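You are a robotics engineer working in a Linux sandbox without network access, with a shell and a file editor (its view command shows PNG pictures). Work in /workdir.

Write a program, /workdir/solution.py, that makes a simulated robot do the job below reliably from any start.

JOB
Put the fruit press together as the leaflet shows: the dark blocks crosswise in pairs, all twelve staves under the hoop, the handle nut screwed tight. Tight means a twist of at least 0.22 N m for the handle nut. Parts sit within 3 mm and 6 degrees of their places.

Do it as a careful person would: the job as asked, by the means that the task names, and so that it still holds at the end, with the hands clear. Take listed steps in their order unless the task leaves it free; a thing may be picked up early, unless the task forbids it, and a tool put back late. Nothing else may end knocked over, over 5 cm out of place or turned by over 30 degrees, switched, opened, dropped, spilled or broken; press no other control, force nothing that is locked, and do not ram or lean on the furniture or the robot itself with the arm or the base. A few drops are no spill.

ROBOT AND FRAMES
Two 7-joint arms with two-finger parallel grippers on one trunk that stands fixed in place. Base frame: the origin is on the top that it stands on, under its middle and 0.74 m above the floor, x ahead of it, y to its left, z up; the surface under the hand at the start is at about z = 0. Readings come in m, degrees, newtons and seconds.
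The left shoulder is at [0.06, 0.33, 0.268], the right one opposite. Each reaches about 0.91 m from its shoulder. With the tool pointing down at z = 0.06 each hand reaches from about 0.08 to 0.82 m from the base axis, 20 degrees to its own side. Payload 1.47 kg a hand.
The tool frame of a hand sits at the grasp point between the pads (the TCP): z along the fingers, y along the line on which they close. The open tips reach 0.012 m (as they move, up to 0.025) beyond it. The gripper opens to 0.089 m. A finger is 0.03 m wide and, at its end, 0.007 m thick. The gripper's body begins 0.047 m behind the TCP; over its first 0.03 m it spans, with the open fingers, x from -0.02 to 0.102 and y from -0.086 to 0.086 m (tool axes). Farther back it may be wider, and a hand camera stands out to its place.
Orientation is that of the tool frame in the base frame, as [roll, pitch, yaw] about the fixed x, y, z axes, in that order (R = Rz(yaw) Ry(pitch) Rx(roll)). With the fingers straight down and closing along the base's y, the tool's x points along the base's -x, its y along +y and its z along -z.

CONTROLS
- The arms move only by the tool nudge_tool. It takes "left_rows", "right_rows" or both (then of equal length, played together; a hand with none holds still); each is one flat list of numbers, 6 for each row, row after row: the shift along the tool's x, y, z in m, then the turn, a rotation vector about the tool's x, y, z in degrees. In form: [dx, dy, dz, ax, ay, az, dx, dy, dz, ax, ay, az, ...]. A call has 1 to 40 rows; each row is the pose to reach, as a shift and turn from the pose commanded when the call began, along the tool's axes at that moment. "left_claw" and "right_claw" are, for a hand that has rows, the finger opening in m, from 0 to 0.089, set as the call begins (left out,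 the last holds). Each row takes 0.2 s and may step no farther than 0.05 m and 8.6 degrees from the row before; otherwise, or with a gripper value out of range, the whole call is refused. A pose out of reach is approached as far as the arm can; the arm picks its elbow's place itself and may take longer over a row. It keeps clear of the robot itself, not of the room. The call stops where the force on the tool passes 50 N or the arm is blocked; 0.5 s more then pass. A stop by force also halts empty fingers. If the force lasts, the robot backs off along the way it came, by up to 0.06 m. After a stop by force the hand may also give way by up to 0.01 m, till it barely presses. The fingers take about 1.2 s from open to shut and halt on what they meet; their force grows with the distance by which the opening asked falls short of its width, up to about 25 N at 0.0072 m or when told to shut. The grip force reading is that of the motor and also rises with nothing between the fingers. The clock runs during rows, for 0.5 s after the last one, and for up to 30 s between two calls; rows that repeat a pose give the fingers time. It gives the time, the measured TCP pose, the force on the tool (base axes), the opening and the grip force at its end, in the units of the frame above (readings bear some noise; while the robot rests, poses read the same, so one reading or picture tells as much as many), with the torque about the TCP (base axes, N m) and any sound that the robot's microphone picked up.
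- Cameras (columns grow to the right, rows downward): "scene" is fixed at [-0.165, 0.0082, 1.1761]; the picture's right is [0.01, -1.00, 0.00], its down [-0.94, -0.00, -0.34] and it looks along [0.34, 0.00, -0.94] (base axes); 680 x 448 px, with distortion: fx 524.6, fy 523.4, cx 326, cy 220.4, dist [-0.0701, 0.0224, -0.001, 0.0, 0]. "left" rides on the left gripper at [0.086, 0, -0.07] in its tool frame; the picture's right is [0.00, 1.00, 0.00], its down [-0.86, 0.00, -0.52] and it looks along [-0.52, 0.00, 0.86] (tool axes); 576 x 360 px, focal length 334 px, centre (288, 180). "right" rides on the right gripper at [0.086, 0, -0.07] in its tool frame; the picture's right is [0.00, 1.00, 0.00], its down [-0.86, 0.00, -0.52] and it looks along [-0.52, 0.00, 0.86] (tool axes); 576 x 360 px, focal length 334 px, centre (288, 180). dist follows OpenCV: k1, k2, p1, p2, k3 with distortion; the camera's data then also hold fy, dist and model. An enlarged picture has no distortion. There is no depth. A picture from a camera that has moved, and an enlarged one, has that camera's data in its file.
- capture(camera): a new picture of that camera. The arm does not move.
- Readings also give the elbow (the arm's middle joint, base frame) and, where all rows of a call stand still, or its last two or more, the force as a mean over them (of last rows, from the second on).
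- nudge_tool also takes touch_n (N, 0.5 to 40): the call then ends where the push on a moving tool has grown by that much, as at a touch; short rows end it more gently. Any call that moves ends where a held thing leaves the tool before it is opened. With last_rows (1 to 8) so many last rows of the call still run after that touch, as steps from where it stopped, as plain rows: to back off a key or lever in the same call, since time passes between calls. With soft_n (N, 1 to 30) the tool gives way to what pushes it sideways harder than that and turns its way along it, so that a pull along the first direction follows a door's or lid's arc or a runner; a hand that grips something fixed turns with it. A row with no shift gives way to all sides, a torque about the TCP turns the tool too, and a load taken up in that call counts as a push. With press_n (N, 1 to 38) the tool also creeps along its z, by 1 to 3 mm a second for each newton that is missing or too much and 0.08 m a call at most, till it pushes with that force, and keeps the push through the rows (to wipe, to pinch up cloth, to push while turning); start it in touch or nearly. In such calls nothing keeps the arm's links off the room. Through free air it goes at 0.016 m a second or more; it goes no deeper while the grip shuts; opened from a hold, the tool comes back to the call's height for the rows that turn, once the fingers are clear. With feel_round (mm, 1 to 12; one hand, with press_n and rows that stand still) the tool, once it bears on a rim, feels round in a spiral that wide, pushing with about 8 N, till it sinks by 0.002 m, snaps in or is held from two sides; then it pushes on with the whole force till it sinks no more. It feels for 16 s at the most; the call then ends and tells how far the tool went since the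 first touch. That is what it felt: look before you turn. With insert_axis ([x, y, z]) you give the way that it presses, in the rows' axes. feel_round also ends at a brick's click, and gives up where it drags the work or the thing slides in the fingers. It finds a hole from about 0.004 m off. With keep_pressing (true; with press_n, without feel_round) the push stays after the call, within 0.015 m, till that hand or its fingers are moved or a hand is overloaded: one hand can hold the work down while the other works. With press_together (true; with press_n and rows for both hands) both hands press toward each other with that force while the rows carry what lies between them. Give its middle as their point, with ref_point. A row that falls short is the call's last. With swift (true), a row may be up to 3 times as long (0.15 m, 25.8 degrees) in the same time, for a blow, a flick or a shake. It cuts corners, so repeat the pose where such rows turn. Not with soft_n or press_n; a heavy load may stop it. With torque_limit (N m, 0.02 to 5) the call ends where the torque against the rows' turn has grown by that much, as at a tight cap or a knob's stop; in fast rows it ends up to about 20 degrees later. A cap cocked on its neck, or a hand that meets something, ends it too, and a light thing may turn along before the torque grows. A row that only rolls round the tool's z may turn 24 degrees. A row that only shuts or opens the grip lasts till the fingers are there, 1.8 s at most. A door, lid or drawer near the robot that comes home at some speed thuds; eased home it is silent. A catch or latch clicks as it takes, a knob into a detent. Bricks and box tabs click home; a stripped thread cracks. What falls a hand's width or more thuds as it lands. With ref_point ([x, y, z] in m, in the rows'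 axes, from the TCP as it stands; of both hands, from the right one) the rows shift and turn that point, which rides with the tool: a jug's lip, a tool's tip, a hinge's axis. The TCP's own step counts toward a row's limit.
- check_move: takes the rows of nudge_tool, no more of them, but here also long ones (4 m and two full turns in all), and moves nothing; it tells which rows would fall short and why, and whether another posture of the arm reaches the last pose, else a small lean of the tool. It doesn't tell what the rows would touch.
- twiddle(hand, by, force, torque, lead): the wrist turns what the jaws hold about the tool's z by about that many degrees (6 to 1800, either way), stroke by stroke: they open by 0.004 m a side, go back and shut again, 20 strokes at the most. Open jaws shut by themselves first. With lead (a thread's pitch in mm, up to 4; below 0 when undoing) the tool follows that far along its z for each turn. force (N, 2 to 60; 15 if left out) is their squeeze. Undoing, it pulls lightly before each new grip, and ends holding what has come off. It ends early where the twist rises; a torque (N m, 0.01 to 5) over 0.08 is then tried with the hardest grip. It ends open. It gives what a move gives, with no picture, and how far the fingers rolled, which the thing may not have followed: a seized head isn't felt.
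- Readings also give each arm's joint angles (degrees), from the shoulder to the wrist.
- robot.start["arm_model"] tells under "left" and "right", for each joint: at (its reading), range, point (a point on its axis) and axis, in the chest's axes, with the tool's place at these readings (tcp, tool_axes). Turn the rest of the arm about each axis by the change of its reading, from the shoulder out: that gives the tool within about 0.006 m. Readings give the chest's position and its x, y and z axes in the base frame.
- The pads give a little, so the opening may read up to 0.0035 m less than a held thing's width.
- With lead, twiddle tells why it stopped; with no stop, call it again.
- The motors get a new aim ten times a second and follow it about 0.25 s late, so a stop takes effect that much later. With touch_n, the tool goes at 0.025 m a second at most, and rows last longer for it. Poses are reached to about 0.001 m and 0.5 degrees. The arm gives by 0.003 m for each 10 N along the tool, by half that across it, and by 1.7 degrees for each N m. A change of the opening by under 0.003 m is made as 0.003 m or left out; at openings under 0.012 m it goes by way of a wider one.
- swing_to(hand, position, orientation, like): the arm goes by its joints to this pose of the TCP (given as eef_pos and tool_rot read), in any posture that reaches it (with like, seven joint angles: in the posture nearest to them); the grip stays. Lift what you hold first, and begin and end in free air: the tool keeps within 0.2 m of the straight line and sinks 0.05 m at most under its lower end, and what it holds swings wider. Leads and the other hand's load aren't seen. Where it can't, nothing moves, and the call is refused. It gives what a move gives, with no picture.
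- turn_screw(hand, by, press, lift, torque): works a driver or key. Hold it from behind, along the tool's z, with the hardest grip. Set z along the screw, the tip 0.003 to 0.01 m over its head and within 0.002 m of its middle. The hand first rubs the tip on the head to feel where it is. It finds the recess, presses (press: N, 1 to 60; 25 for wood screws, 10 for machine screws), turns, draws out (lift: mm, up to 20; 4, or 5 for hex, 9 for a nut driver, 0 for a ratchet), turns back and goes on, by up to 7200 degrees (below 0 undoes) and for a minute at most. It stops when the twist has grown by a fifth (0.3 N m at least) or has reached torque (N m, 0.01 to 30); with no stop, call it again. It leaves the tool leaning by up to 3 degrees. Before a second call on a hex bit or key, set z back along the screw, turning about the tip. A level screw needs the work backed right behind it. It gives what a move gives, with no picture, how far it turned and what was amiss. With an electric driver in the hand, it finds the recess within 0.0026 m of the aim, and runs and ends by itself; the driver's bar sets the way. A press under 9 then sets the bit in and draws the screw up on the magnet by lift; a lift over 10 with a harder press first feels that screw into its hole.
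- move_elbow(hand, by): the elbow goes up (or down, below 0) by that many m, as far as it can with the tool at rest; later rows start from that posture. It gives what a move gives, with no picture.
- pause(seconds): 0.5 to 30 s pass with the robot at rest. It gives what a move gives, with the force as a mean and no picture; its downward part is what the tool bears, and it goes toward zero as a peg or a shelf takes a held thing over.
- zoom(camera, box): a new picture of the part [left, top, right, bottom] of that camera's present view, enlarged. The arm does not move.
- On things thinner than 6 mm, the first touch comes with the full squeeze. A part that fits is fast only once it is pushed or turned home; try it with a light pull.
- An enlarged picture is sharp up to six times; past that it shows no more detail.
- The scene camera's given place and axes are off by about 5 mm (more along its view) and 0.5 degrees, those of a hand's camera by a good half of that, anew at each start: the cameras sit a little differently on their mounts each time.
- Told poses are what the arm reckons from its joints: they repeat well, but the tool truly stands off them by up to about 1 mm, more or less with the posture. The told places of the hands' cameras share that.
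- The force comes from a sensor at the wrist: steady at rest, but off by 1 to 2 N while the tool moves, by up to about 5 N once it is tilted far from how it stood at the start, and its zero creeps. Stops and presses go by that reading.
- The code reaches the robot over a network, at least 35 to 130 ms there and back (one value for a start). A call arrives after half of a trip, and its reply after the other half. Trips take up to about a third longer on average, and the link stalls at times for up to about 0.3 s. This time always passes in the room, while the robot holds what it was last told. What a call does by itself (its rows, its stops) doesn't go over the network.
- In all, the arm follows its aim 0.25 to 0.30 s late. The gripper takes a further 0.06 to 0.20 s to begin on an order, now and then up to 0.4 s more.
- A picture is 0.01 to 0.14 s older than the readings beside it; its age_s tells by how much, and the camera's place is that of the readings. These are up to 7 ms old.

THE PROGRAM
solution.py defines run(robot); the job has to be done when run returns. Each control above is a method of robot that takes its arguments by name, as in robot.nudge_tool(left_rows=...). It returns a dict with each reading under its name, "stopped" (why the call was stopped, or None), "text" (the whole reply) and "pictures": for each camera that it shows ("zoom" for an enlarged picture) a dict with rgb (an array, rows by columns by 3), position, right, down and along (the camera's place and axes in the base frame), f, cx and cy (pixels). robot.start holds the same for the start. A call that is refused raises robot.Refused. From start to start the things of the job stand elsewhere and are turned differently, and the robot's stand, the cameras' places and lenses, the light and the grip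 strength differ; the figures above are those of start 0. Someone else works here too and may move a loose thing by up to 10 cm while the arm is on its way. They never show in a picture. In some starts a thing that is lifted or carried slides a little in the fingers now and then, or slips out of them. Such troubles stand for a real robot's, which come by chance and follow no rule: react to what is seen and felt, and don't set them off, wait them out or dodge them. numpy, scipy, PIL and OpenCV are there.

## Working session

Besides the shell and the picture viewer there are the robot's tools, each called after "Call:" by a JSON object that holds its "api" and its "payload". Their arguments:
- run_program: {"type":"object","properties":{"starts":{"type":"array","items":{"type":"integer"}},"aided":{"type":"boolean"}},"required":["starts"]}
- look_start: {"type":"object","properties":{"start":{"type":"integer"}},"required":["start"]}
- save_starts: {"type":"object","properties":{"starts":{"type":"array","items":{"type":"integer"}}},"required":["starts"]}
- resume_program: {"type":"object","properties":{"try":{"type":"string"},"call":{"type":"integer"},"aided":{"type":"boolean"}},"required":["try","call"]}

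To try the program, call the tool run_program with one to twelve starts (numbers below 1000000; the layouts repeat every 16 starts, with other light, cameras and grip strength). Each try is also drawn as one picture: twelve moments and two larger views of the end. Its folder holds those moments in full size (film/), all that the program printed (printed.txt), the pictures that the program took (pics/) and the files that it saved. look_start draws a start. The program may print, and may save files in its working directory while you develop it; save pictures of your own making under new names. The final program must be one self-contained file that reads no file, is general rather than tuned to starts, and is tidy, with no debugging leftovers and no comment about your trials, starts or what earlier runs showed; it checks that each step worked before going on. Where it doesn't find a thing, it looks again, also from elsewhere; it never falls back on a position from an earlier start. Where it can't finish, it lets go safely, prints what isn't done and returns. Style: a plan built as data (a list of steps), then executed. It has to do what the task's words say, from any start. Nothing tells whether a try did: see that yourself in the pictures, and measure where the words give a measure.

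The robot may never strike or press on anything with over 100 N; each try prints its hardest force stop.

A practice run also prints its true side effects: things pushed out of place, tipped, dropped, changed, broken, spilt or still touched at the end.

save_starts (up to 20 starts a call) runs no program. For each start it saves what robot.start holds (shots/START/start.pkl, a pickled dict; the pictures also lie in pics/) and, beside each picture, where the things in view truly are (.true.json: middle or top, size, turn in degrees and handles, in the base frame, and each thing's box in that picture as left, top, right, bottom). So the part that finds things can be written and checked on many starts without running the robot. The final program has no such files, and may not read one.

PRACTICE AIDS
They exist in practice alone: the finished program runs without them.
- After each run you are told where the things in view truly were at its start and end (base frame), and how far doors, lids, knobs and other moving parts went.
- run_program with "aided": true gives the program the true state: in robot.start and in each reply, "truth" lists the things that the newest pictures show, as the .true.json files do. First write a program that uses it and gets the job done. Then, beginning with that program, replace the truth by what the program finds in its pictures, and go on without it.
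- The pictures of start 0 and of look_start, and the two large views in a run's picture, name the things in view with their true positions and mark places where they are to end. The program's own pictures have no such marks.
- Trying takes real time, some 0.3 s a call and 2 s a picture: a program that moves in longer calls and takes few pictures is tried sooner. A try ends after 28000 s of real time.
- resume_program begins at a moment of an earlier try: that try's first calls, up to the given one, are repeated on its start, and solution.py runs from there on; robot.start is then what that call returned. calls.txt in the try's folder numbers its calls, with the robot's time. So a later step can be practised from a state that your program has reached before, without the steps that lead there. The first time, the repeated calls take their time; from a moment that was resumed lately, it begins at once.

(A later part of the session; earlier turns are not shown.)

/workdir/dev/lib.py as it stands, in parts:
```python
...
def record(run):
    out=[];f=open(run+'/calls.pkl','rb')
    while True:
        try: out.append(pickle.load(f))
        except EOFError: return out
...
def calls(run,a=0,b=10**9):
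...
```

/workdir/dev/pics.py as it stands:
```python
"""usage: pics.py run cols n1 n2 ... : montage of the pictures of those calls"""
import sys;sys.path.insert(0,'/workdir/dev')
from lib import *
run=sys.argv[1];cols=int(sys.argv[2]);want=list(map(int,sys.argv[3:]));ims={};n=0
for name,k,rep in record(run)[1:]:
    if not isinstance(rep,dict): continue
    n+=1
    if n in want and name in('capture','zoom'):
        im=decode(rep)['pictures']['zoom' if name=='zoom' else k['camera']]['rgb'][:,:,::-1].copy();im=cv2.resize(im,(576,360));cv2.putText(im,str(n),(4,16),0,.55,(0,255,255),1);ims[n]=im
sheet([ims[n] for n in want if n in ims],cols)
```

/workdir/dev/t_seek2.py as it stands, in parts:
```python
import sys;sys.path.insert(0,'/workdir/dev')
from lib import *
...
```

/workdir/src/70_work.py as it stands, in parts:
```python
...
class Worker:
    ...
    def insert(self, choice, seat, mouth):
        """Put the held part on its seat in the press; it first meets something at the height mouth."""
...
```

Call:
{"api": "run_program", "payload": {"starts": [45,46,47,48,49,50], "aided": true}}

```text
start 45: the program ran to its end; ended at 875 s after 484 calls; force stops 0; side effects: none; picture: runs/023_start45/film.png
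truly, at the start (base frame, m): press pan middle [0.318, 0.03, 0.068], turned -90.0 degrees; oak stave middle [0.391, 0.313, 0.056], turned -12.0 degrees; oak stave middle [0.381, 0.264, 0.056], turned -12.0 degrees; oak stave middle [0.371, 0.215, 0.056], turned -12.0 degrees; oak stave middle [0.446, 0.301, 0.056], turned -12.0 degrees; oak stave middle [0.436, 0.252, 0.056], turned -12.0 degrees; oak stave middle [0.426, 0.203, 0.056], turned -12.0 degrees; oak stave middle [0.418, -0.121, 0.056], turned -5.0 degrees; oak stave middle [0.413, -0.171, 0.056], turned -5.0 degrees; oak stave middle [0.409, -0.221, 0.056], turned -5.0 degrees; oak stave middle [0.473, -0.126, 0.056], turned -5.0 degrees; oak stave middle [0.469, -0.176, 0.056], turned -5.0 degrees; oak stave middle [0.465, -0.226, 0.056], turned -5.0 degrees; dark press block middle [0.506, 0.388, 0.013], turned 160.0 degrees; dark press block middle [0.052, 0.138, 0.013], turned -29.0 degrees; dark press block middle [0.291, 0.374, 0.013], turned 1.0 degrees
truly, at the end (base frame, m): press pan middle [0.318, 0.03, 0.068], turned -90.0 degrees; oak stave middle [0.343, -0.028, 0.08], turned -60.0 degrees; oak stave middle [0.252, -0.004, 0.08], turned -150.0 degrees; oak stave middle [0.252, 0.064, 0.08], turned -30.0 degrees; oak stave middle [0.368, -0.004, 0.08], turned -30.0 degrees; oak stave middle [0.243, 0.03, 0.08], turned 0.0 degrees; oak stave middle [0.369, 0.063, 0.08], turned 30.0 degrees; oak stave middle [0.343, 0.088, 0.08], turned 60.0 degrees; oak stave middle [0.377, 0.03, 0.08], turned 0.0 degrees; dark press block middle [0.282, 0.029, 0.059], turned 90.0 degrees; dark press block middle [0.311, 0.059, 0.085], turned -180.0 degrees; dark press block middle [0.31, 0.002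, 0.085], turned 180.0 degrees; oak pressing disc middle [0.31, 0.029, 0.045], turned -116.0 degrees; pressure plate middle [0.311, 0.03, 0.108], turned 89.0 degrees; basket hoop middle [0.31, 0.03, 0.125], turned -170.0 degrees; handle nut middle [0.446, -0.393, 0.022], turned 40.0 degrees
[454] == shift nut left 2.16 0
[463] TROUBLE swing_to was refused: it found no way there; nothing moved
[477] TROUBLE could not find the nut again
[478] TROUBLE could not find the nut again
[478] TROUBLE could not find the nut again
[478] TROUBLE could not find the nut again
[478] TROUBLE could not find the nut again
[478] TROUBLE could not find the nut again
[478] TROUBLE could not find the nut again
[478] TROUBLE could not find the nut again
[478] TROUBLE could not find the nut again
[478] TROUBLE could not find the nut again
[478] TROUBLE could not find the nut again
Could not set the handle nut on the spindle: could not find the nut again.
Not done: set the handle nut on the spindle; screw the handle nut tight; take the hands clear.
calls 483 real 1208 cpu 135

start 46: the program ran to its end; ended at 1169 s after 636 calls; force stops 0; side effects: none; picture: runs/023_start46/film.png
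truly, at the start (base frame, m): press pan middle [0.368, 0.03, 0.068], turned -90.0 degrees; oak stave middle [0.457, 0.275, 0.056], turned 0.0 degrees; oak stave middle [0.457, 0.225, 0.056], turned 0.0 degrees; oak stave middle [0.457, 0.175, 0.056], turned 0.0 degrees; oak stave middle [0.513, 0.275, 0.056], turned 0.0 degrees; oak stave middle [0.513, 0.225, 0.056], turned 0.0 degrees; oak stave middle [0.513, 0.175, 0.056], turned 0.0 degrees; oak stave middle [0.439, -0.15, 0.056], turned -1.0 degrees; oak stave middle [0.438, -0.2, 0.056], turned -1.0 degrees; oak stave middle [0.438, -0.25, 0.056], turned -1.0 degrees; oak stave middle [0.495, -0.151, 0.056], turned -1.0 degrees; oak stave middle [0.494, -0.201, 0.056], turned -1.0 degrees; oak stave middle [0.494, -0.251, 0.056], turned -1.0 degrees; dark press block middle [0.319, 0.372, 0.013], turned -137.0 degrees; dark press block middle [0.557, 0.39, 0.013], turned -56.0 degrees; dark press block middle [0.448, 0.383, 0.013], turned -21.0 degrees
truly, at the end (base frame, m): press pan middle [0.368, 0.03, 0.068], turned -90.0 degrees; oak stave middle [0.418, -0.003, 0.08], turned -31.0 degrees; oak stave middle [0.36, -0.037, 0.08], turned -91.0 degrees; oak stave middle [0.293, 0.03, 0.08], turned 0.0 degrees; oak stave middle [0.302, 0.064, 0.08], turned -30.0 degrees; oak stave middle [0.393, -0.028, 0.08], turned -60.0 degrees; oak stave middle [0.36, 0.097, 0.08], turned -90.0 degrees; oak stave middle [0.427, 0.03, 0.08], turned -1.0 degrees; oak stave middle [0.393, 0.088, 0.08], turned -120.0 degrees; oak stave middle [0.418, 0.063, 0.08], turned 30.0 degrees; oak stave middle [0.327, 0.088, 0.08], turned -60.0 degrees; oak stave middle [0.302, -0.003, 0.08], turned 30.0 degrees; oak stave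 middle [0.327, -0.028, 0.08], turned 60.0 degrees; dark press block middle [0.361, 0.002, 0.085], turned -180.0 degrees; dark press block middle [0.331, 0.031, 0.059], turned 90.0 degrees; dark press block middle [0.39, 0.03, 0.059], turned -90.0 degrees
[41] TROUBLE the disc is not where it was
[477] == shift nut right 0.5 0
[499] TROUBLE the nut is not where it was
The handle nut is down and bore a twist of 0.42 N m.
The press is put together.
calls 636 real 1875 cpu 145

start 47: the program ran to its end; ended at 1050 s after 629 calls; force stops 0; side effects: none; picture: runs/023_start47/film.png
truly, at the start (base frame, m): press pan middle [0.368, 0.03, 0.068], turned -90.0 degrees; oak stave middle [0.475, 0.318, 0.056], turned 0.0 degrees; oak stave middle [0.475, 0.268, 0.056], turned 0.0 degrees; oak stave middle [0.474, 0.218, 0.056], turned 0.0 degrees; oak stave middle [0.531, 0.317, 0.056], turned 0.0 degrees; oak stave middle [0.531, 0.267, 0.056], turned 0.0 degrees; oak stave middle [0.53, 0.217, 0.056], turned 0.0 degrees; oak stave middle [0.464, -0.122, 0.056], turned -7.0 degrees; oak stave middle [0.458, -0.172, 0.056], turned -7.0 degrees; oak stave middle [0.452, -0.221, 0.056], turned -7.0 degrees; oak stave middle [0.519, -0.128, 0.056], turned -7.0 degrees; oak stave middle [0.514, -0.178, 0.056], turned -7.0 degrees; oak stave middle [0.508, -0.228, 0.056], turned -7.0 degrees; dark press block middle [0.221, 0.286, 0.013], turned 39.0 degrees; dark press block middle [0.214, 0.424, 0.013], turned 106.0 degrees; dark press block middle [0.187, 0.13, 0.013], turned 113.0 degrees
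truly, at the end (base frame, m): press pan middle [0.368, 0.03, 0.068], turned -90.0 degrees; oak stave middle [0.327, 0.088, 0.08], turned -59.0 degrees; oak stave middle [0.36, -0.037, 0.08], turned -90.0 degrees; oak stave middle [0.293, 0.03, 0.08], turned 0.0 degrees; oak stave middle [0.302, 0.064, 0.08], turned -30.0 degrees; oak stave middle [0.36, 0.097, 0.08], turned -90.0 degrees; oak stave middle [0.427, 0.029, 0.08], turned 0.0 degrees; oak stave middle [0.419, -0.003, 0.08], turned -30.0 degrees; oak stave middle [0.394, -0.028, 0.08], turned -60.0 degrees; oak stave middle [0.303, -0.003, 0.08], turned 31.0 degrees; oak stave middle [0.418, 0.063, 0.08], turned 30.0 degrees; oak stave middle [0.393, 0.088, 0.08], turned 60.0 degrees; oak stave middle [0.327, -0.028, 0.08], turned 60.0 degrees; dark press block middle [0.36, 0.002, 0.085], turned 0.0 degrees; dark press block middle [0.332, 0.029, 0.059], turned -90.0 degrees; dark press block middle [0.361, 0.059, 0.085], turned 180.0 degrees
[449] == shift nut right 0.7 0
[473] TROUBLE the nut is not where it was
[481] TROUBLE the nut is not where it was
[517] TROUBLE the pan does not show
[561] TROUBLE the pan does not show
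[562] TROUBLE the nut slipped out of the fingers
[576] TROUBLE could not find the nut again
[586] TROUBLE could not find the nut again
[596] TROUBLE could not find the nut again
[606] TROUBLE could not find the nut again
[616] TROUBLE could not find the nut again
[626] TROUBLE could not find the nut again
Could not set the handle nut on the spindle: could not find the nut again.
Not done: set the handle nut on the spindle; screw the handle nut tight; take the hands clear.
calls 629 real 1498 cpu 188

start 48: the program ran to its end; ended at 1263 s after 698 calls; force stops 0; side effects: none; picture: runs/023_start48/film.png
truly, at the start (base frame, m): press pan middle [0.368, -0.07, 0.068], turned -90.0 degrees; oak stave middle [0.433, 0.184, 0.056], turned -6.0 degrees; oak stave middle [0.428, 0.134, 0.056], turned -6.0 degrees; oak stave middle [0.422, 0.084, 0.056], turned -6.0 degrees; oak stave middle [0.489, 0.178, 0.056], turned -6.0 degrees; oak stave middle [0.483, 0.128, 0.056], turned -6.0 degrees; oak stave middle [0.478, 0.078, 0.056], turned -6.0 degrees; oak stave middle [0.426, -0.24, 0.056], turned 2.0 degrees; oak stave middle [0.427, -0.29, 0.056], turned 2.0 degrees; oak stave middle [0.429, -0.34, 0.056], turned 2.0 degrees; oak stave middle [0.482, -0.238, 0.056], turned 2.0 degrees; oak stave middle [0.483, -0.288, 0.056], turned 2.0 degrees; oak stave middle [0.485, -0.338, 0.056], turned 2.0 degrees; dark press block middle [0.476, 0.385, 0.013], turned -148.0 degrees; dark press block middle [0.35, 0.141, 0.013], turned -97.0 degrees; dark press block middle [0.449, 0.286, 0.013], turned 111.0 degrees
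truly, at the end (base frame, m): press pan middle [0.368, -0.07, 0.068], turned -90.0 degrees; oak stave middle [0.293, -0.07, 0.08], turned -1.0 degrees; oak stave middle [0.326, -0.128, 0.08], turned 60.0 degrees; oak stave middle [0.393, -0.012, 0.08], turned -120.0 degrees; oak stave middle [0.302, -0.104, 0.08], turned -150.0 degrees; oak stave middle [0.418, -0.037, 0.08], turned 30.0 degrees; oak stave middle [0.302, -0.037, 0.08], turned -30.0 degrees; oak stave middle [0.418, -0.104, 0.08], turned -30.0 degrees; oak stave middle [0.393, -0.128, 0.08], turned 120.0 degrees; oak stave middle [0.359, -0.137, 0.08], turned 90.0 degrees; oak stave middle [0.359, -0.004, 0.08], turned 90.0 degrees; oak stave middle [0.427, -0.07, 0.08], turned -1.0 degrees; oak stave middle [0.326, -0.013, 0.08], turned 120.0 degrees; dark press block middle [0.385, -0.085, 0.059], turned 60.0 degrees; dark press block middle [0.345, -0.096, 0.085], turned -30.0 degrees; dark press block middle [0.335, -0.056, 0.059], turned -121.0 degrees
[44] TROUBLE swing_to was refused: it found no way there; nothing moved
[85] TROUBLE the pan does not show
[540] == shift nut right 1.06 0
[563] TROUBLE the nut is not where it was
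The handle nut is down and bore a twist of 0.41 N m.
The press is put together.
calls 697 real 1987 cpu 156

start 49: the program ran to its end; ended at 322 s after 167 calls; force stops 0; side effects: none; picture: runs/023_start49/film.png
truly, at the start (base frame, m): press pan middle [0.368, -0.07, 0.068], turned -90.0 degrees; oak stave middle [0.465, 0.225, 0.056], turned 2.0 degrees; oak stave middle [0.467, 0.175, 0.056], turned 2.0 degrees; oak stave middle [0.469, 0.125, 0.056], turned 2.0 degrees; oak stave middle [0.521, 0.227, 0.056], turned 2.0 degrees; oak stave middle [0.523, 0.177, 0.056], turned 2.0 degrees; oak stave middle [0.525, 0.127, 0.056], turned 2.0 degrees; oak stave middle [0.46, -0.231, 0.056], turned -13.0 degrees; oak stave middle [0.449, -0.28, 0.056], turned -13.0 degrees; oak stave middle [0.438, -0.329, 0.056], turned -13.0 degrees; oak stave middle [0.515, -0.243, 0.056], turned -13.0 degrees; oak stave middle [0.504, -0.292, 0.056], turned -13.0 degrees; oak stave middle [0.493, -0.341, 0.056], turned -13.0 degrees; dark press block middle [0.362, 0.129, 0.013], turned 96.0 degrees; dark press block middle [0.311, 0.22, 0.013], turned -3.0 degrees; dark press block middle [0.395, 0.403, 0.013], turned -131.0 degrees
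truly, at the end (base frame, m): press pan middle [0.368, -0.07, 0.068], turned -90.0 degrees; oak stave middle [0.465, 0.225, 0.056], turned 2.0 degrees; oak stave middle [0.467, 0.175, 0.056], turned 2.0 degrees; oak stave middle [0.469, 0.125, 0.056], turned 2.0 degrees; oak stave middle [0.521, 0.227, 0.056], turned 2.0 degrees; oak stave middle [0.523, 0.177, 0.056], turned 2.0 degrees; oak stave middle [0.525, 0.127, 0.056], turned 2.0 degrees; oak stave middle [0.46, -0.231, 0.056], turned -13.0 degrees; oak stave middle [0.449, -0.28, 0.056], turned -13.0 degrees; oak stave middle [0.438, -0.329, 0.056], turned -13.0 degrees; oak stave middle [0.515, -0.243, 0.056], turned -13.0 degrees; oak stave middle [0.504, -0.292, 0.056], turned -13.0 degrees; oak stave middle [0.493, -0.341, 0.056], turned -13.0 degrees; dark press block middle [0.36, -0.099, 0.085], turned 0.0 degrees; dark press block middle [0.362, -0.042, 0.085], turned 0.0 degrees; dark press block middle [0.389, -0.07, 0.059], turned 90.0 degrees
[162] TROUBLE the collar slipped out of the fingers
[164] TROUBLE could not find the collar again
[164] TROUBLE could not find the collar again
[164] TROUBLE could not find the collar again
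[164] TROUBLE could not find the collar again
[164] TROUBLE could not find the collar again
[164] TROUBLE could not find the collar again
[164] TROUBLE could not find the collar again
[164] TROUBLE could not find the collar again
[164] TROUBLE could not find the collar again
[164] TROUBLE could not find the collar again
[164] TROUBLE could not find the collar again
Could not put the red collar on the spindle: could not find the collar again.
Not done: put the red collar on the spindle; stand a stave in its slot (1 of 12); stand a stave in its slot (2 of 12); stand a stave in its slot (3 of 12); stand a stave in its slot (4 of 12); stand a stave in its slot (5 of 12); stand a stave in its slot (6 of 12); stand a stave in its slot (7 of 12); stand a stave in its slot (8 of 12); stand a stave in its slot (9 of 12); stand a stave in its slot (10 of 12); stand a stave in its slot (11 of 12); stand a stave in its slot (12 of 12); put the hoop over the staves; set the handle nut on the spindle; screw the handle nut tight; take the hands clear.
calls 167 real 474 cpu 77

start 50: the program ran to its end; ended at 1202 s after 637 calls; force stops 0; side effects: none; picture: runs/023_start50/film.png
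truly, at the start (base frame, m): press pan middle [0.368, 0.08, 0.068], turned -90.0 degrees; oak stave middle [0.44, 0.367, 0.056], turned 9.0 degrees; oak stave middle [0.448, 0.317, 0.056], turned 9.0 degrees; oak stave middle [0.456, 0.268, 0.056], turned 9.0 degrees; oak stave middle [0.496, 0.375, 0.056], turned 9.0 degrees; oak stave middle [0.503, 0.326, 0.056], turned 9.0 degrees; oak stave middle [0.511, 0.277, 0.056], turned 9.0 degrees; oak stave middle [0.457, -0.071, 0.056], turned 2.0 degrees; oak stave middle [0.459, -0.121, 0.056], turned 2.0 degrees; oak stave middle [0.46, -0.171, 0.056], turned 2.0 degrees; oak stave middle [0.513, -0.07, 0.056], turned 2.0 degrees; oak stave middle [0.515, -0.12, 0.056], turned 2.0 degrees; oak stave middle [0.516, -0.17, 0.056], turned 2.0 degrees; dark press block middle [0.166, 0.464, 0.013], turned -145.0 degrees; dark press block middle [0.496, 0.498, 0.013], turned 16.0 degrees; dark press block middle [0.384, 0.452, 0.013], turned 91.0 degrees
truly, at the end (base frame, m): press pan middle [0.368, 0.08, 0.068], turned -90.0 degrees; oak stave middle [0.418, 0.114, 0.08], turned 30.0 degrees; oak stave middle [0.326, 0.022, 0.08], turned -121.0 degrees; oak stave middle [0.293, 0.079, 0.08], turned 0.0 degrees; oak stave middle [0.427, 0.08, 0.08], turned 0.0 degrees; oak stave middle [0.36, 0.013, 0.08], turned -91.0 degrees; oak stave middle [0.36, 0.147, 0.08], turned 90.0 degrees; oak stave middle [0.302, 0.047, 0.08], turned 30.0 degrees; oak stave middle [0.393, 0.138, 0.08], turned 60.0 degrees; oak stave middle [0.327, 0.138, 0.08], turned -60.0 degrees; oak stave middle [0.418, 0.047, 0.08], turned -30.0 degrees; oak stave middle [0.394, 0.022, 0.08], turned -61.0 degrees; oak stave middle [0.302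, 0.113, 0.08], turned -30.0 degrees; dark press block middle [0.36, 0.109, 0.085], turned -180.0 degrees; dark press block middle [0.331, 0.079, 0.059], turned -90.0 degrees; dark press block middle [0.39, 0.08, 0.059], turned 90.0 degrees
[88] TROUBLE the block is not where it was
[144] TROUBLE the block is not where it was
[479] == shift nut left 2.07 0
[503] TROUBLE the nut is not where it was
The handle nut is down and bore a twist of 0.48 N m.
The press is put together.
calls 637 real 1904 cpu 140
```

```bash
cd /workdir; export OMP_NUM_THREADS=1 OPENBLAS_NUM_THREADS=1; cat > dev/c.py <<'E'
"""usage: c.py run a b : calls and notes"""
import sys;sys.path.insert(0,'/workdir/dev')
from lib import *
import io,contextlib,re
run=sys.argv[1];run=run if run.startswith('runs') else glob.glob(f'runs/*{run}')[-1];a,b=int(sys.argv[2]),int(sys.argv[3])
f=io.StringIO()
with contextlib.redirect_stdout(f): calls(run,a,b)
L=[(int(l.split()[0]),0,l) for l in f.getvalue().splitlines()]
L+=[(int(l[1:l.index(']')]),1,'     '+l[l.index(']')+1:].strip()) for l in open(run+'/notes.txt') if l[0]=='[' and a<=int(l[1:l.index(']')])<=b]
last=None;cnt=0
for n,k,l in sorted(L,key=lambda x:x[:2]):
    l=l.replace('stopped in row','STOP row').replace('the force on the tool changed by as much as was asked','touch').split('; the commanded')[0]
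    l=l.replace(', ',' ').replace("'",'')[:190]
    if l==last: cnt+=1;continue
    if cnt: print('   x',cnt+1)
    cnt=0;last=l;print(l)
E
python3 dev/c.py 023_start45 452 484 | head -70; python3 -c "
import sys;sys.path.insert(0,'dev')
from lib import *
n=0
for name,k,rep in record('runs/023_start45')[1:]:
    n+=isinstance(rep,dict)
    if n in(462,463) and name=='swing_to': print(n,np.round(k['position'],3),np.round(k['like']),rep if isinstance(rep,str) else rep['left_joint angles'])
    if n in(477,478) and name=='swing_to' and isinstance(rep,dict): print(n,np.round(k['position'],3),np.round(k['like']),rep['left_joint angles'],rep['right_joint angles'])
"
```

```text
452 nudge l {left_claw: 0.03} [0.3444 -0.0306 0.1449] [179.7 1.2 -149.8] F [-0.1 -0.1 -0.3] w 0.0305 805.0 
453 nudge l  [0.3445 -0.0302 0.192] [179.7 1.2 -149.8] F [0.0 0.0 0.1] w 0.0305 806.2 
454 capture l
     pan (-0.6 0.2 0.2 | -0.1 0.1 0.1) [0.82 1.   0.18]
     placed (1.0 -0.3 0.5 | -0.3 -0.2 0.0) [0.82 0.87 0.79] T?
     STEP 20 set the handle nut on the spindle 806
     == shift nut left 2.16 0
455 nudge l {left_claw: 0.046} [0.3445 -0.0302 0.1917] [179.7 1.2 -149.8] F [0.1 -0.1 -0.3] w 0.0464 809.8 
456 swing l  [0.3825 -0.3581 0.1005] [179.9 -45.1 -11.1] F [0.1 -0.2 -0.1] w 0.0464 814.5 
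457 zoom l
     examine nut (-0.0 -0.7 0.7 | 0.4 0.1 1.0) [0.8  0.89 1.  ]
458 nudge l  [0.4138 -0.3622 0.0681] [179.1 -45.1 -10.9] F [0.0 -0.2 -0.3] w 0.0464 815.9 
459 nudge l {touch_n: 8} [0.4455 -0.369 0.0363] [178.3 -44.8 -10.2] F [0.2 -0.3 -0.3] w 0.0464 818.5 
460 capture l
     examine nut (-0.0 -0.2 1.3 | 0.6 0.0 6.6) [0.84 0.79 0.46]
461 nudge l {left_claw: 0.0} [0.4454 -0.369 0.0363] [178.3 -44.8 -10.3] F [0.1 -0.3 -0.1] w 0.0313 820.4 
462 nudge l  [0.4442 -0.369 0.0609] [178.6 -45.3 -10.5] F [0.0 -0.5 -2.7] w 0.0313 822.0 
463 nudge l  [0.4455 -0.3692 0.168] [178.3 -44.9 -9.9] F [-0.4 -0.3 -3.1] w 0.0313 823.9 
463 swing_to REFUSED it found no way there; nothing moved
     TROUBLE swing_to was refused: it found no way there; nothing moved
464 nudge l  [0.4453 -0.3688 0.2057] [178.3 -44.9 -9.9] F [-0.3 -0.2 -2.8] w 0.0313 825.4 
465 swing l  [0.3702 -0.4473 0.1439] [-133.7 -3.7 -120.5] F [-0.1 0.0 -3.2] w 0.0313 829.7 
466 swing l  [0.4337 -0.3803 0.1489] [-179.8 30.8 135.1] F [0.1 -0.1 -2.6] w 0.0313 834.0 
467 capture l
     in hand (-0.1 0.2 -0.1 | 0.1 -0.0 -0.0) [0.64 0.95 0.48] T?
468 nudge l {touch_n: 4} [0.4357 -0.3791 0.0405] [-178.0 31.7 130.4] F [0.0 -0.1 -2.9] w 0.0313 840.2 
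469 nudge l  [0.4349 -0.3794 0.0419] [-177.5 31.3 130.1] F [0.0 -0.2 -2.9] w 0.0313 841.4 
470 nudge l  [0.4347 -0.3784 0.0422] [-177.5 31.3 130.1] F [-0.4 -0.3 -2.9] w 0.0313 842.5 
471 nudge l  [0.4357 -0.3794 0.0413] [-177.2 31.6 130.8] F [-0.6 -0.3 -2.5] w 0.0313 843.5 
472 nudge l {touch_n: 5} [0.4356 -0.3793 0.0299] [-177.2 31.7 130.2] F [-0.2 -0.1 -2.1] w 0.0313 845.4 STOP row 6 (left hand): touch
     lower (0.5 -0.2 0.7 | -0.2 -0.3 -0.4) [-0.2 -0.1 -2.1]
473 nudge l {left_claw: 0.044} [0.4355 -0.3794 0.029] [-177.2 31.7 130.2] F [-0.7 -0.1 -0.2] w 0.044 847.6 
474 nudge l  [0.4246 -0.3682 0.0315] [-177.2 31.7 130.2] F [-0.3 -0.1 -0.1] w 0.044 850.3 
475 nudge l  [0.4123 -0.3503 0.065] [-177.2 31.7 130.2] F [0.2 -0.1 -0.3] w 0.044 851.9 
476 nudge l  [0.412 -0.3505 0.1949] [-177.1 31.7 130.3] F [0.2 0.1 -0.1] w 0.044 854.0 
477 nudge l  [0.412 -0.3505 0.1945] [-177.2 31.7 130.3] F [0.1 0.0 0.0] w 0.044 855.0 
     TROUBLE could not find the nut again
478 nudge l  [0.412 -0.3503 0.1959] [-177.2 31.7 130.3] F [-0.1 0.1 -0.1] w 0.044 856.9 
     TROUBLE could not find the nut again
   x 10
479 swing l  [0.4131 -0.3495 0.2552] [-177.2 31.7 130.2] F [0.3 0.0 -0.3] w 0.044 866.0 
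480 swing l  [0.6455 0.1303 0.3637] [-164.9 10.0 -113.6] F [-0.1 -0.1 -0.1] w 0.044 868.9 
481 swing l  [0.4408 0.5114 0.4406] [179.9 0.1 0.1] F [-0.1 -0.2 0.1] w 0.044 871.9 
482 swing l  [0.4399 0.5125 0.3796] [179.9 0.1 0.1] F [0.4 -0.1 -0.1] w 0.044 873.7 
483 swing r  [0.3198 -0.4477 0.3799] [179.9 -0.1 0.1] F [0.1 0.2 -0.4] w 0.02 874.6 
463 [ 0.433 -0.381  0.148] [  64.   56.    0.   58.  -16.   38. -151.] it found no way there; nothing moved
```

```bash
cd /workdir; export OMP_NUM_THREADS=1 OPENBLAS_NUM_THREADS=1; python3 dev/c.py 023_start49 148 170 | uniq | head -50
```

```text
148 nudge l {touch_n: 5} [0.3618 -0.0386 0.097] [179.5 29.9 89.4] F [-0.2 -0.8 0.3] w 0.0741 280.6 STOP row 7 (left hand): touch
     lower (0.5 1.1 -0.0 | -0.1 -0.1 -0.1) [-0.2 -0.8  0.3]
149 nudge l {left_claw: 0.089} [0.3618 -0.0386 0.097] [179.5 29.9 89.4] F [-0.1 -1.0 0.0] w 0.0888 282.0 
150 nudge l  [0.3621 -0.0382 0.1841] [179.4 29.9 89.4] F [0.0 -1.0 0.0] w 0.0888 283.6 
151 capture l
     pan (-0.3 0.5 -0.4 | -0.0 -0.2 -0.0) [0.88 0.98 0.42]
     placed (0.7 1.6 -0.1 | -0.1 -0.5 -0.2) [0.94 1.   1.  ] T[-1.7 -1.1 -0.4 tilt 0/0]
     STEP 6 put the red collar on the spindle 284
     == collar left 1.04 2
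152 nudge l {left_claw: 0.052} [0.362 -0.0382 0.1838] [179.5 29.9 89.4] F [0.0 -1.0 0.0] w 0.0519 290.1 
153 swing l  [0.3616 -0.0386 0.2446] [179.4 29.9 89.4] F [-0.1 -1.1 0.0] w 0.0519 291.2 
154 swing l  [0.2711 -0.3983 0.164] [179.7 -44.8 -119.7] F [0.0 -1.1 -0.1] w 0.0519 295.8 
155 swing l  [0.2708 -0.3982 0.1038] [-180.0 -44.9 -119.8] F [-0.1 -0.9 0.0] w 0.0519 296.8 
156 zoom l
     examine collar (-2.8 0.1 0.2 | -0.1 -0.1 -0.0) [0.96 0.99 1.  ]
157 nudge l  [0.253 -0.4277 0.0715] [-179.8 -44.9 -120.2] F [0.0 -1.0 -0.3] w 0.0519 298.1 
158 nudge l {touch_n: 8} [0.2384 -0.4561 0.041] [-179.7 -44.9 -120.2] F [0.0 -1.0 -0.2] w 0.0519 300.7 
159 zoom l
     examine collar (0.2 -0.0 0.5 | -0.1 -0.1 -0.0) [0.98 0.88 0.86]
160 nudge l {left_claw: 0.0} [0.2384 -0.4561 0.041] [-179.8 -45.0 -120.1] F [-0.3 -1.5 -0.1] w 0.0304 302.4 
161 nudge l  [0.2378 -0.4557 0.0642] [-179.8 -44.9 -120.1] F [0.0 -1.1 -2.2] w 0.0304 304.0 
162 nudge l  [0.2375 -0.4558 0.1479] [179.9 -44.8 -119.7] F [-0.6 -1.5 -0.1] w 0.0 305.4 STOP row 5 (left hand): the held thing left the tool
     TROUBLE the collar slipped out of the fingers
163 nudge l {left_claw: 0.044} [0.2379 -0.456 0.1475] [-180.0 -44.9 -119.8] F [-0.1 -1.2 0.0] w 0.0435 307.2 
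164 nudge l  [0.2374 -0.4554 0.1945] [-180.0 -44.9 -119.8] F [0.0 -1.2 -0.1] w 0.0435 308.6 
     TROUBLE could not find the collar again
   x 11
165 swing l  [0.5623 -0.0514 0.3203] [173.6 -20.8 -66.9] F [-0.4 -0.2 0.1] w 0.0435 319.9 
166 swing l  [0.4394 0.411 0.3815] [179.7 -0.5 0.2] F [-0.2 -0.1 0.4] w 0.0435 321.4 
167 swing r  [0.3206 -0.5498 0.38] [-179.8 -0.1 -0.2] F [0.0 -0.1 -0.4] w 0.0888 322.2 
```

```bash
cd /workdir; export OMP_NUM_THREADS=1 OPENBLAS_NUM_THREADS=1; python3 dev/c.py 023_start48 43 88 | cut -c1-150 | grep -v "^[0-9]* nudge" | head -70; grep -h "\] pan" runs/023_start4[5-9]/notes.txt runs/023_start50/notes.txt | awk '{gsub(/[][]/," "); if ($(NF-2)<0.68 || $NF<0.08) print}' | head -50
```

```text
44 swing l  [0.1311 0.0418 0.2374] [180.0 -39.8 -179.6] F [0.0 -0.2 -1.5] w 0.0289 120.5 
44 swing_to REFUSED it found no way there; nothing moved
     TROUBLE swing_to was refused: it found no way there; nothing moved
45 swing l  [0.1816 0.057 0.1667] [180.0 -40.0 -179.8] F [0.0 -0.1 -1.3] w 0.0289 122.2 
46 capture l
     in hand (0.2 -0.4 -0.0 | -0.2 -0.2 -0.0) [0.96 0.81 0.78] T?
     lower (0.8 -0.2 0.2 | -0.2 -0.2 0.3) [0.5 0.4 0.4]
56 swing l  [0.1397 0.057 0.2154] [179.9 -11.1 -179.8] F [0.0 -0.1 -0.2] w 0.0424 141.2 
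57 capture l
58 zoom l
     seek disc (179.2 56.7 -0.0 | -0.0 -0.0 0.1) [((179.3 56.7 0.0 | -0.0 -0.0 -0.5) array([0.96 0.9  1.  ]) T?)]
     == disc left 0.48 1
60 swing l  [0.243 0.0928 0.1069] [179.6 -47.1 -150.1] F [-0.2 0.0 -0.2] w 0.0504 147.5 
61 zoom l
     examine disc (-0.1 -0.1 0.3 | -0.1 0.1 -0.0) [0.97 0.79 0.98]
64 capture l
     examine disc (-0.2 0.3 0.1 | -0.0 -0.1 -0.0) [0.85 0.72 0.71]
68 swing l  [0.1846 0.0595 0.2362] [179.6 -46.7 -150.0] F [0.0 0.4 -1.6] w 0.0283 158.0 
69 swing l  [0.3663 -0.0675 0.2763] [-180.0 -46.9 -150.0] F [-0.4 0.3 -1.4] w 0.0283 160.0 
70 swing l  [0.3661 -0.0676 0.2158] [-179.9 -46.9 -150.0] F [-0.2 0.2 -1.6] w 0.0283 160.9 
71 capture l
     in hand (-0.4 0.2 0.2 | -0.1 -0.0 0.0) [0.86 0.74 0.79] T?
     pan (-0.2 0.2 -0.0 | -0.0 -0.0 0.0) [0.64 0.27 0.02]
72 swing l  [0.366 -0.0673 0.276] [-180.0 -46.9 -150.0] F [0.1 0.3 -1.7] w 0.0283 163.7 
73 swing l  [0.321 -0.0703 0.2758] [-179.9 -11.0 -179.9] F [-0.3 -0.1 -1.3] w 0.0283 165.1 
74 swing l  [0.322 -0.0702 0.2154] [-179.9 -11.0 -179.9] F [0.0 -0.1 -1.1] w 0.0283 166.1 
75 capture l
76 capture l
     seek pan (360.2 -70.6 -0.2 | 0.0 0.1 1.5) [((360.4 -70.6 -0.2 | 0.0 0.1 1.5) array([0.82 1.   0.53]) T[-7.6 -0.4 8.3 tilt 0/0])]
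     turn pan [0.2 0.2 0.2]
77 swing l  [0.3217 -0.0704 0.2753] [-180.0 -11.1 -179.9] F [0.0 0.0 -1.7] w 0.0283 170.2 
78 swing l  [0.368 -0.0707 0.2759] [179.9 -47.1 179.6] F [0.0 0.3 -1.5] w 0.0283 171.8 
79 swing l  [0.3671 -0.0703 0.2159] [180.0 -47.0 179.5] F [0.1 0.4 -1.6] w 0.0283 172.8 
80 capture l
     in hand (0.7 -0.5 -0.2 | -0.2 -0.0 0.0) [0.87 0.75 0.79] T?
     pan (-0.6 0.0 -0.0 | -0.0 -0.0 0.0) [0.76 0.4  0.01]
81 swing l  [0.3671 -0.0704 0.2765] [179.9 -47.1 179.6] F [0.1 -0.2 -1.3] w 0.0283 175.6 
82 swing l  [0.3215 -0.0702 0.2747] [179.8 -11.2 179.9] F [-0.2 0.1 -1.3] w 0.0283 177.2 
83 swing l  [0.3218 -0.07 0.2147] [-180.0 -11.2 -180.0] F [-0.3 -0.1 -1.5] w 0.0283 178.2 
84 capture l
85 capture l
     seek pan (360.4 -70.7 -0.1 | 0.0 0.0 1.1) [((360.6 -70.8 -0.1 | 0.0 0.0 1.1) array([0.82 1.   0.53]) T[-7.4 -0.7 8.4 tilt 0/0])]
     turn pan [0.2 0.2 0.2]
     TROUBLE the pan does not show
87 swing l  [0.2044 0.077 0.1656] [-179.6 -47.1 179.9] F [0.3 0.2 -1.4] w 0.0283 184.1 
88 capture l
     in hand (-0.6 -0.1 0.5 | -0.2 0.4 0.0) [0.86 0.78 0.79] T?
 424  pan (0.2 1.0 -0.4 | 0.1 0.1 0.2)  0.65 0.95 0.25 
 518  pan (-0.6 0.7 0.2 | -0.0 0.0 0.1)  0.78 1.   0.06 
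 529  pan (-0.1 0.4 -0.4 | 0.0 -0.0 0.2)  0.7  0.62 0.07 
 500  pan (-0.8 -1.6 0.1 | -0.0 -0.0 -0.1)  0.69 0.22 0.07 
 510  pan (-1.1 -1.4 0.0 | -0.0 -0.0 -0.2)  0.57 0.02 0.07 
 544  pan (-0.4 -0.0 -0.4 | -0.0 0.0 -0.0)  0.67 0.01 0.07 
 554  pan (-0.5 0.6 -0.4 | 0.0 0.0 0.1)  0.63 0.16 0.06 
 71  pan (-0.2 0.2 -0.0 | -0.0 -0.0 0.0)  0.64 0.27 0.02 
 80  pan (-0.6 0.0 -0.0 | -0.0 -0.0 0.0)  0.76 0.4  0.01 
 412  pan (-0.9 -1.1 0.0 | -0.0 0.0 -0.1)  0.64 0.9  0.35 
 458  pan (-0.3 -0.4 -0.5 | -0.2 0.1 0.1)  0.64 0.81 0.32 
 469  pan (0.5 0.6 -0.4 | -0.2 -0.2 -0.2)  0.65 0.81 0.27 
 482  pan (-0.1 -0.8 -0.4 | -0.1 -0.0 0.3)  0.62 0.77 0.3  
 493  pan (0.0 0.4 -0.4 | 0.0 -0.0 0.0)  0.6  0.7  0.29 
 504  pan (-0.5 -0.2 -0.5 | -0.2 -0.0 -0.0)  0.64 0.91 0.24 
 580  pan (-0.8 0.2 -0.1 | -0.0 -0.0 -0.3)  0.69 0.61 0.07 
 591  pan (-0.5 -1.1 -0.5 | -0.0 0.0 0.2)  0.63 0.97 0.09 
 592  pan (-0.3 0.2 -0.6 | -0.0 -0.0 -0.1)  0.59 0.73 0.1  
 601  pan (0.0 -0.1 -0.6 | 0.0 -0.0 0.2)  0.6  0.55 0.11 
 608  pan (0.1 -0.3 -0.3 | 0.0 0.0 0.3)  0.57 0.65 0.12 
 615  pan (0.3 2.0 -0.3 | 0.0 -0.0 0.2)  0.52 0.83 0.12 
 622  pan (-0.2 1.4 -0.6 | -0.0 -0.0 0.1)  0.51 0.62 0.12 
 629  pan (-0.7 0.8 -0.3 | 0.0 -0.0 0.1)  0.45 0.73 0.11 
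 636  pan (-1.1 1.3 -0.2 | 0.0 0.0 0.1)  0.62 0.61 0.1  
 643  pan (0.4 -1.3 -0.6 | -0.0 -0.0 -0.0)  0.54 0.55 0.11 
 650  pan (0.4 -0.9 -0.6 | -0.0 -0.0 0.1)  0.56 0.65 0.11 
 657  pan (0.2 -1.4 -0.3 | -0.0 0.0 0.3)  0.56 0.63 0.1  
 664  pan (1.0 -1.5 -0.4 | 0.0 -0.0 0.3)  0.6  0.45 0.11 
 671  pan (1.2 -1.7 -0.5 | -0.0 -0.0 0.1)  0.58 0.49 0.11 
 678  pan (1.1 0.5 -0.4 | 0.0 -0.0 0.1)  0.54 0.67 0.12 
 685  pan (0.6 0.5 -0.3 | 0.0 -0.0 -0.0)  0.55 0.46 0.12 
 695  pan (0.2 0.0 -0.2 | 0.0 0.0 0.2)  0.55 0.51 0.1  
 520  pan (1.3 0.5 -0.0 | 0.0 0.0 -0.1)  0.78 0.7  0.05 
 616  pan (-0.1 0.0 -0.6 | 0.0 0.0 -0.1)  0.65 0.81 0.1  
```

```bash
cd /workdir; export OMP_NUM_THREADS=1 OPENBLAS_NUM_THREADS=1; python3 dev/pics.py runs/023_start48 3 71 76 80; cp tmp/a.png tmp/b.png; python3 dev/pics.py runs/023_start47 3 473 481 491 500 505 510; python3 -c "
import cv2,numpy as np
a=cv2.imread('tmp/a.png');b=cv2.imread('tmp/b.png');cv2.imwrite('tmp/a.png',np.vstack([b,a]))"; python3 dev/c.py 023_start47 464 517 | cut -c1-150 | grep -v "^[0-9]* nudge" | head -70
```

```text
     lower (-0.2 0.7 0.8 | -0.1 0.0 0.2) [-0.9  0.1 -2.1]
     == nut right 0.34 0
472 swing r  [0.4437 -0.371 0.1263] [180.0 -0.1 -44.9] F [-0.1 -0.6 0.1] w 0.0437 778.3 
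473 zoom r
     examine nut (-1.9 -0.3 0.0 | 0.1 0.0 1.5) [0.5  0.92 1.  ]
     TROUBLE the nut is not where it was
475 swing r  [0.471 -0.3974 0.2155] [-179.9 -11.0 -45.0] F [-0.4 -0.6 -0.4] w 0.0437 781.2 
476 capture r
477 swing r  [0.3851 -0.4292 0.3383] [-180.0 -10.9 -135.2] F [-0.3 -0.5 -0.3] w 0.0437 784.5 
478 capture r
479 zoom r
     seek nut (438.2 -379.8 0.0 | 0.0 0.0 49.2) [((439.3 -379.7 -0.0 | -0.0 -0.0 37.1) array([0.65 0.73 1.  ]) T?)]
     == nut right 0.75 0
480 swing r  [0.4397 -0.3798 0.1266] [179.8 0.0 -52.8] F [-0.3 -0.5 0.1] w 0.0437 789.5 
481 zoom r
     examine nut (2.1 2.0 -0.0 | 0.0 -0.0 -1.7) [0.56 0.94 1.  ]
     TROUBLE the nut is not where it was
483 swing r  [0.4666 -0.4071 0.216] [179.9 -10.9 -44.8] F [-0.7 -0.6 0.1] w 0.0437 792.4 
484 capture r
485 swing r  [0.3806 -0.438 0.3383] [180.0 -10.8 -134.9] F [-0.2 -0.6 0.3] w 0.0437 796.2 
486 capture r
487 zoom r
     seek nut (441.2 -377.2 -0.0 | 0.0 -0.0 37.4) [((441.3 -377.6 -0.0 | -0.0 -0.0 37.7) array([0.7  0.78 1.  ]) T?)]
     == nut right 1.15 0
488 swing r  [0.4411 -0.3774 0.1262] [179.9 0.0 -52.1] F [-0.3 -0.4 0.4] w 0.0437 801.0 
489 zoom r
     examine nut (1.6 1.4 -0.2 | 0.1 -0.1 2.5) [0.84 0.92 1.  ]
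492 capture r
     examine nut (0.1 0.7 -0.2 | -0.1 -0.0 -0.1) [0.88 0.99 0.76]
496 swing r  [0.4424 -0.3751 0.2269] [179.9 0.1 -49.7] F [-0.5 -0.3 -3.0] w 0.0313 811.1 
497 swing r  [0.3604 0.0313 0.267] [179.9 0.0 -60.2] F [-0.5 -0.6 -2.7] w 0.0313 813.9 
498 swing r  [0.3606 0.0311 0.2068] [179.9 -0.1 -60.1] F [-0.7 -0.3 -2.5] w 0.0313 814.9 
500 capture r
     in hand (-0.8 -0.2 -0.2 | 0.0 0.1 -0.1) [0.85 0.93 0.65] T?
     pan (-0.8 -1.6 0.1 | -0.0 -0.0 -0.1) [0.69 0.22 0.07]
501 swing r  [0.3878 0.0042 0.2155] [-179.9 -10.8 -44.9] F [-0.7 -0.8 -3.2] w 0.0313 819.9 
502 capture r
503 swing r  [0.302 0.0905 0.3374] [-179.9 -11.3 134.9] F [-0.4 -0.5 -2.4] w 0.0313 825.5 
504 capture r
505 swing r  [0.4187 0.0906 0.3379] [-179.8 -11.1 45.1] F [-0.5 -0.6 -2.8] w 0.0313 829.2 
506 capture r
507 zoom r
     seek pan (363.0 32.3 0.0 | 0.0 -0.1 -0.3) [((362.8 32.4 0.0 | 0.1 -0.1 0.2) array([0.65 1.   0.62]) T[-5.3 2.3 8.5 tilt 0/0])]
     turn pan [0.1 0.1 0.1]
508 swing r  [0.3629 0.0321 0.2063] [-179.7 0.3 -59.9] F [-0.4 -0.7 -2.4] w 0.0313 836.7 
510 capture r
     in hand (-0.1 -0.1 -1.7 | -0.9 0.2 1.5) [0.74 0.95 0.69] T?
     pan (-1.1 -1.4 0.0 | -0.0 -0.0 -0.2) [0.57 0.02 0.07]
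511 swing r  [0.3273 0.0519 0.267] [-179.9 -0.1 -59.9] F [-0.1 -0.5 -2.9] w 0.0313 840.9 
512 swing r  [0.3903 0.005 0.2757] [-180.0 -10.8 -45.1] F [-0.5 -0.7 -3.0] w 0.0313 842.1 
513 swing r  [0.3898 0.0055 0.2149] [179.9 -11.1 -45.0] F [-0.9 -0.7 -2.8] w 0.0313 843.0 
514 capture r
515 swing r  [0.3042 0.091 0.3375] [-179.9 -11.0 135.2] F [-0.4 -0.4 -2.4] w 0.0313 848.7 
516 capture r
517 zoom r
     seek pan (361.2 29.9 -0.0 | -0.1 0.1 0.3) [((360.9 30.2 -0.1 | -0.2 0.3 -1.2) array([0.64 1.   0.62]) T[-6.8 0.3 8.4 tilt 0/0])]
     turn pan [0.1 0.1 0.1]
     TROUBLE the pan does not show
```

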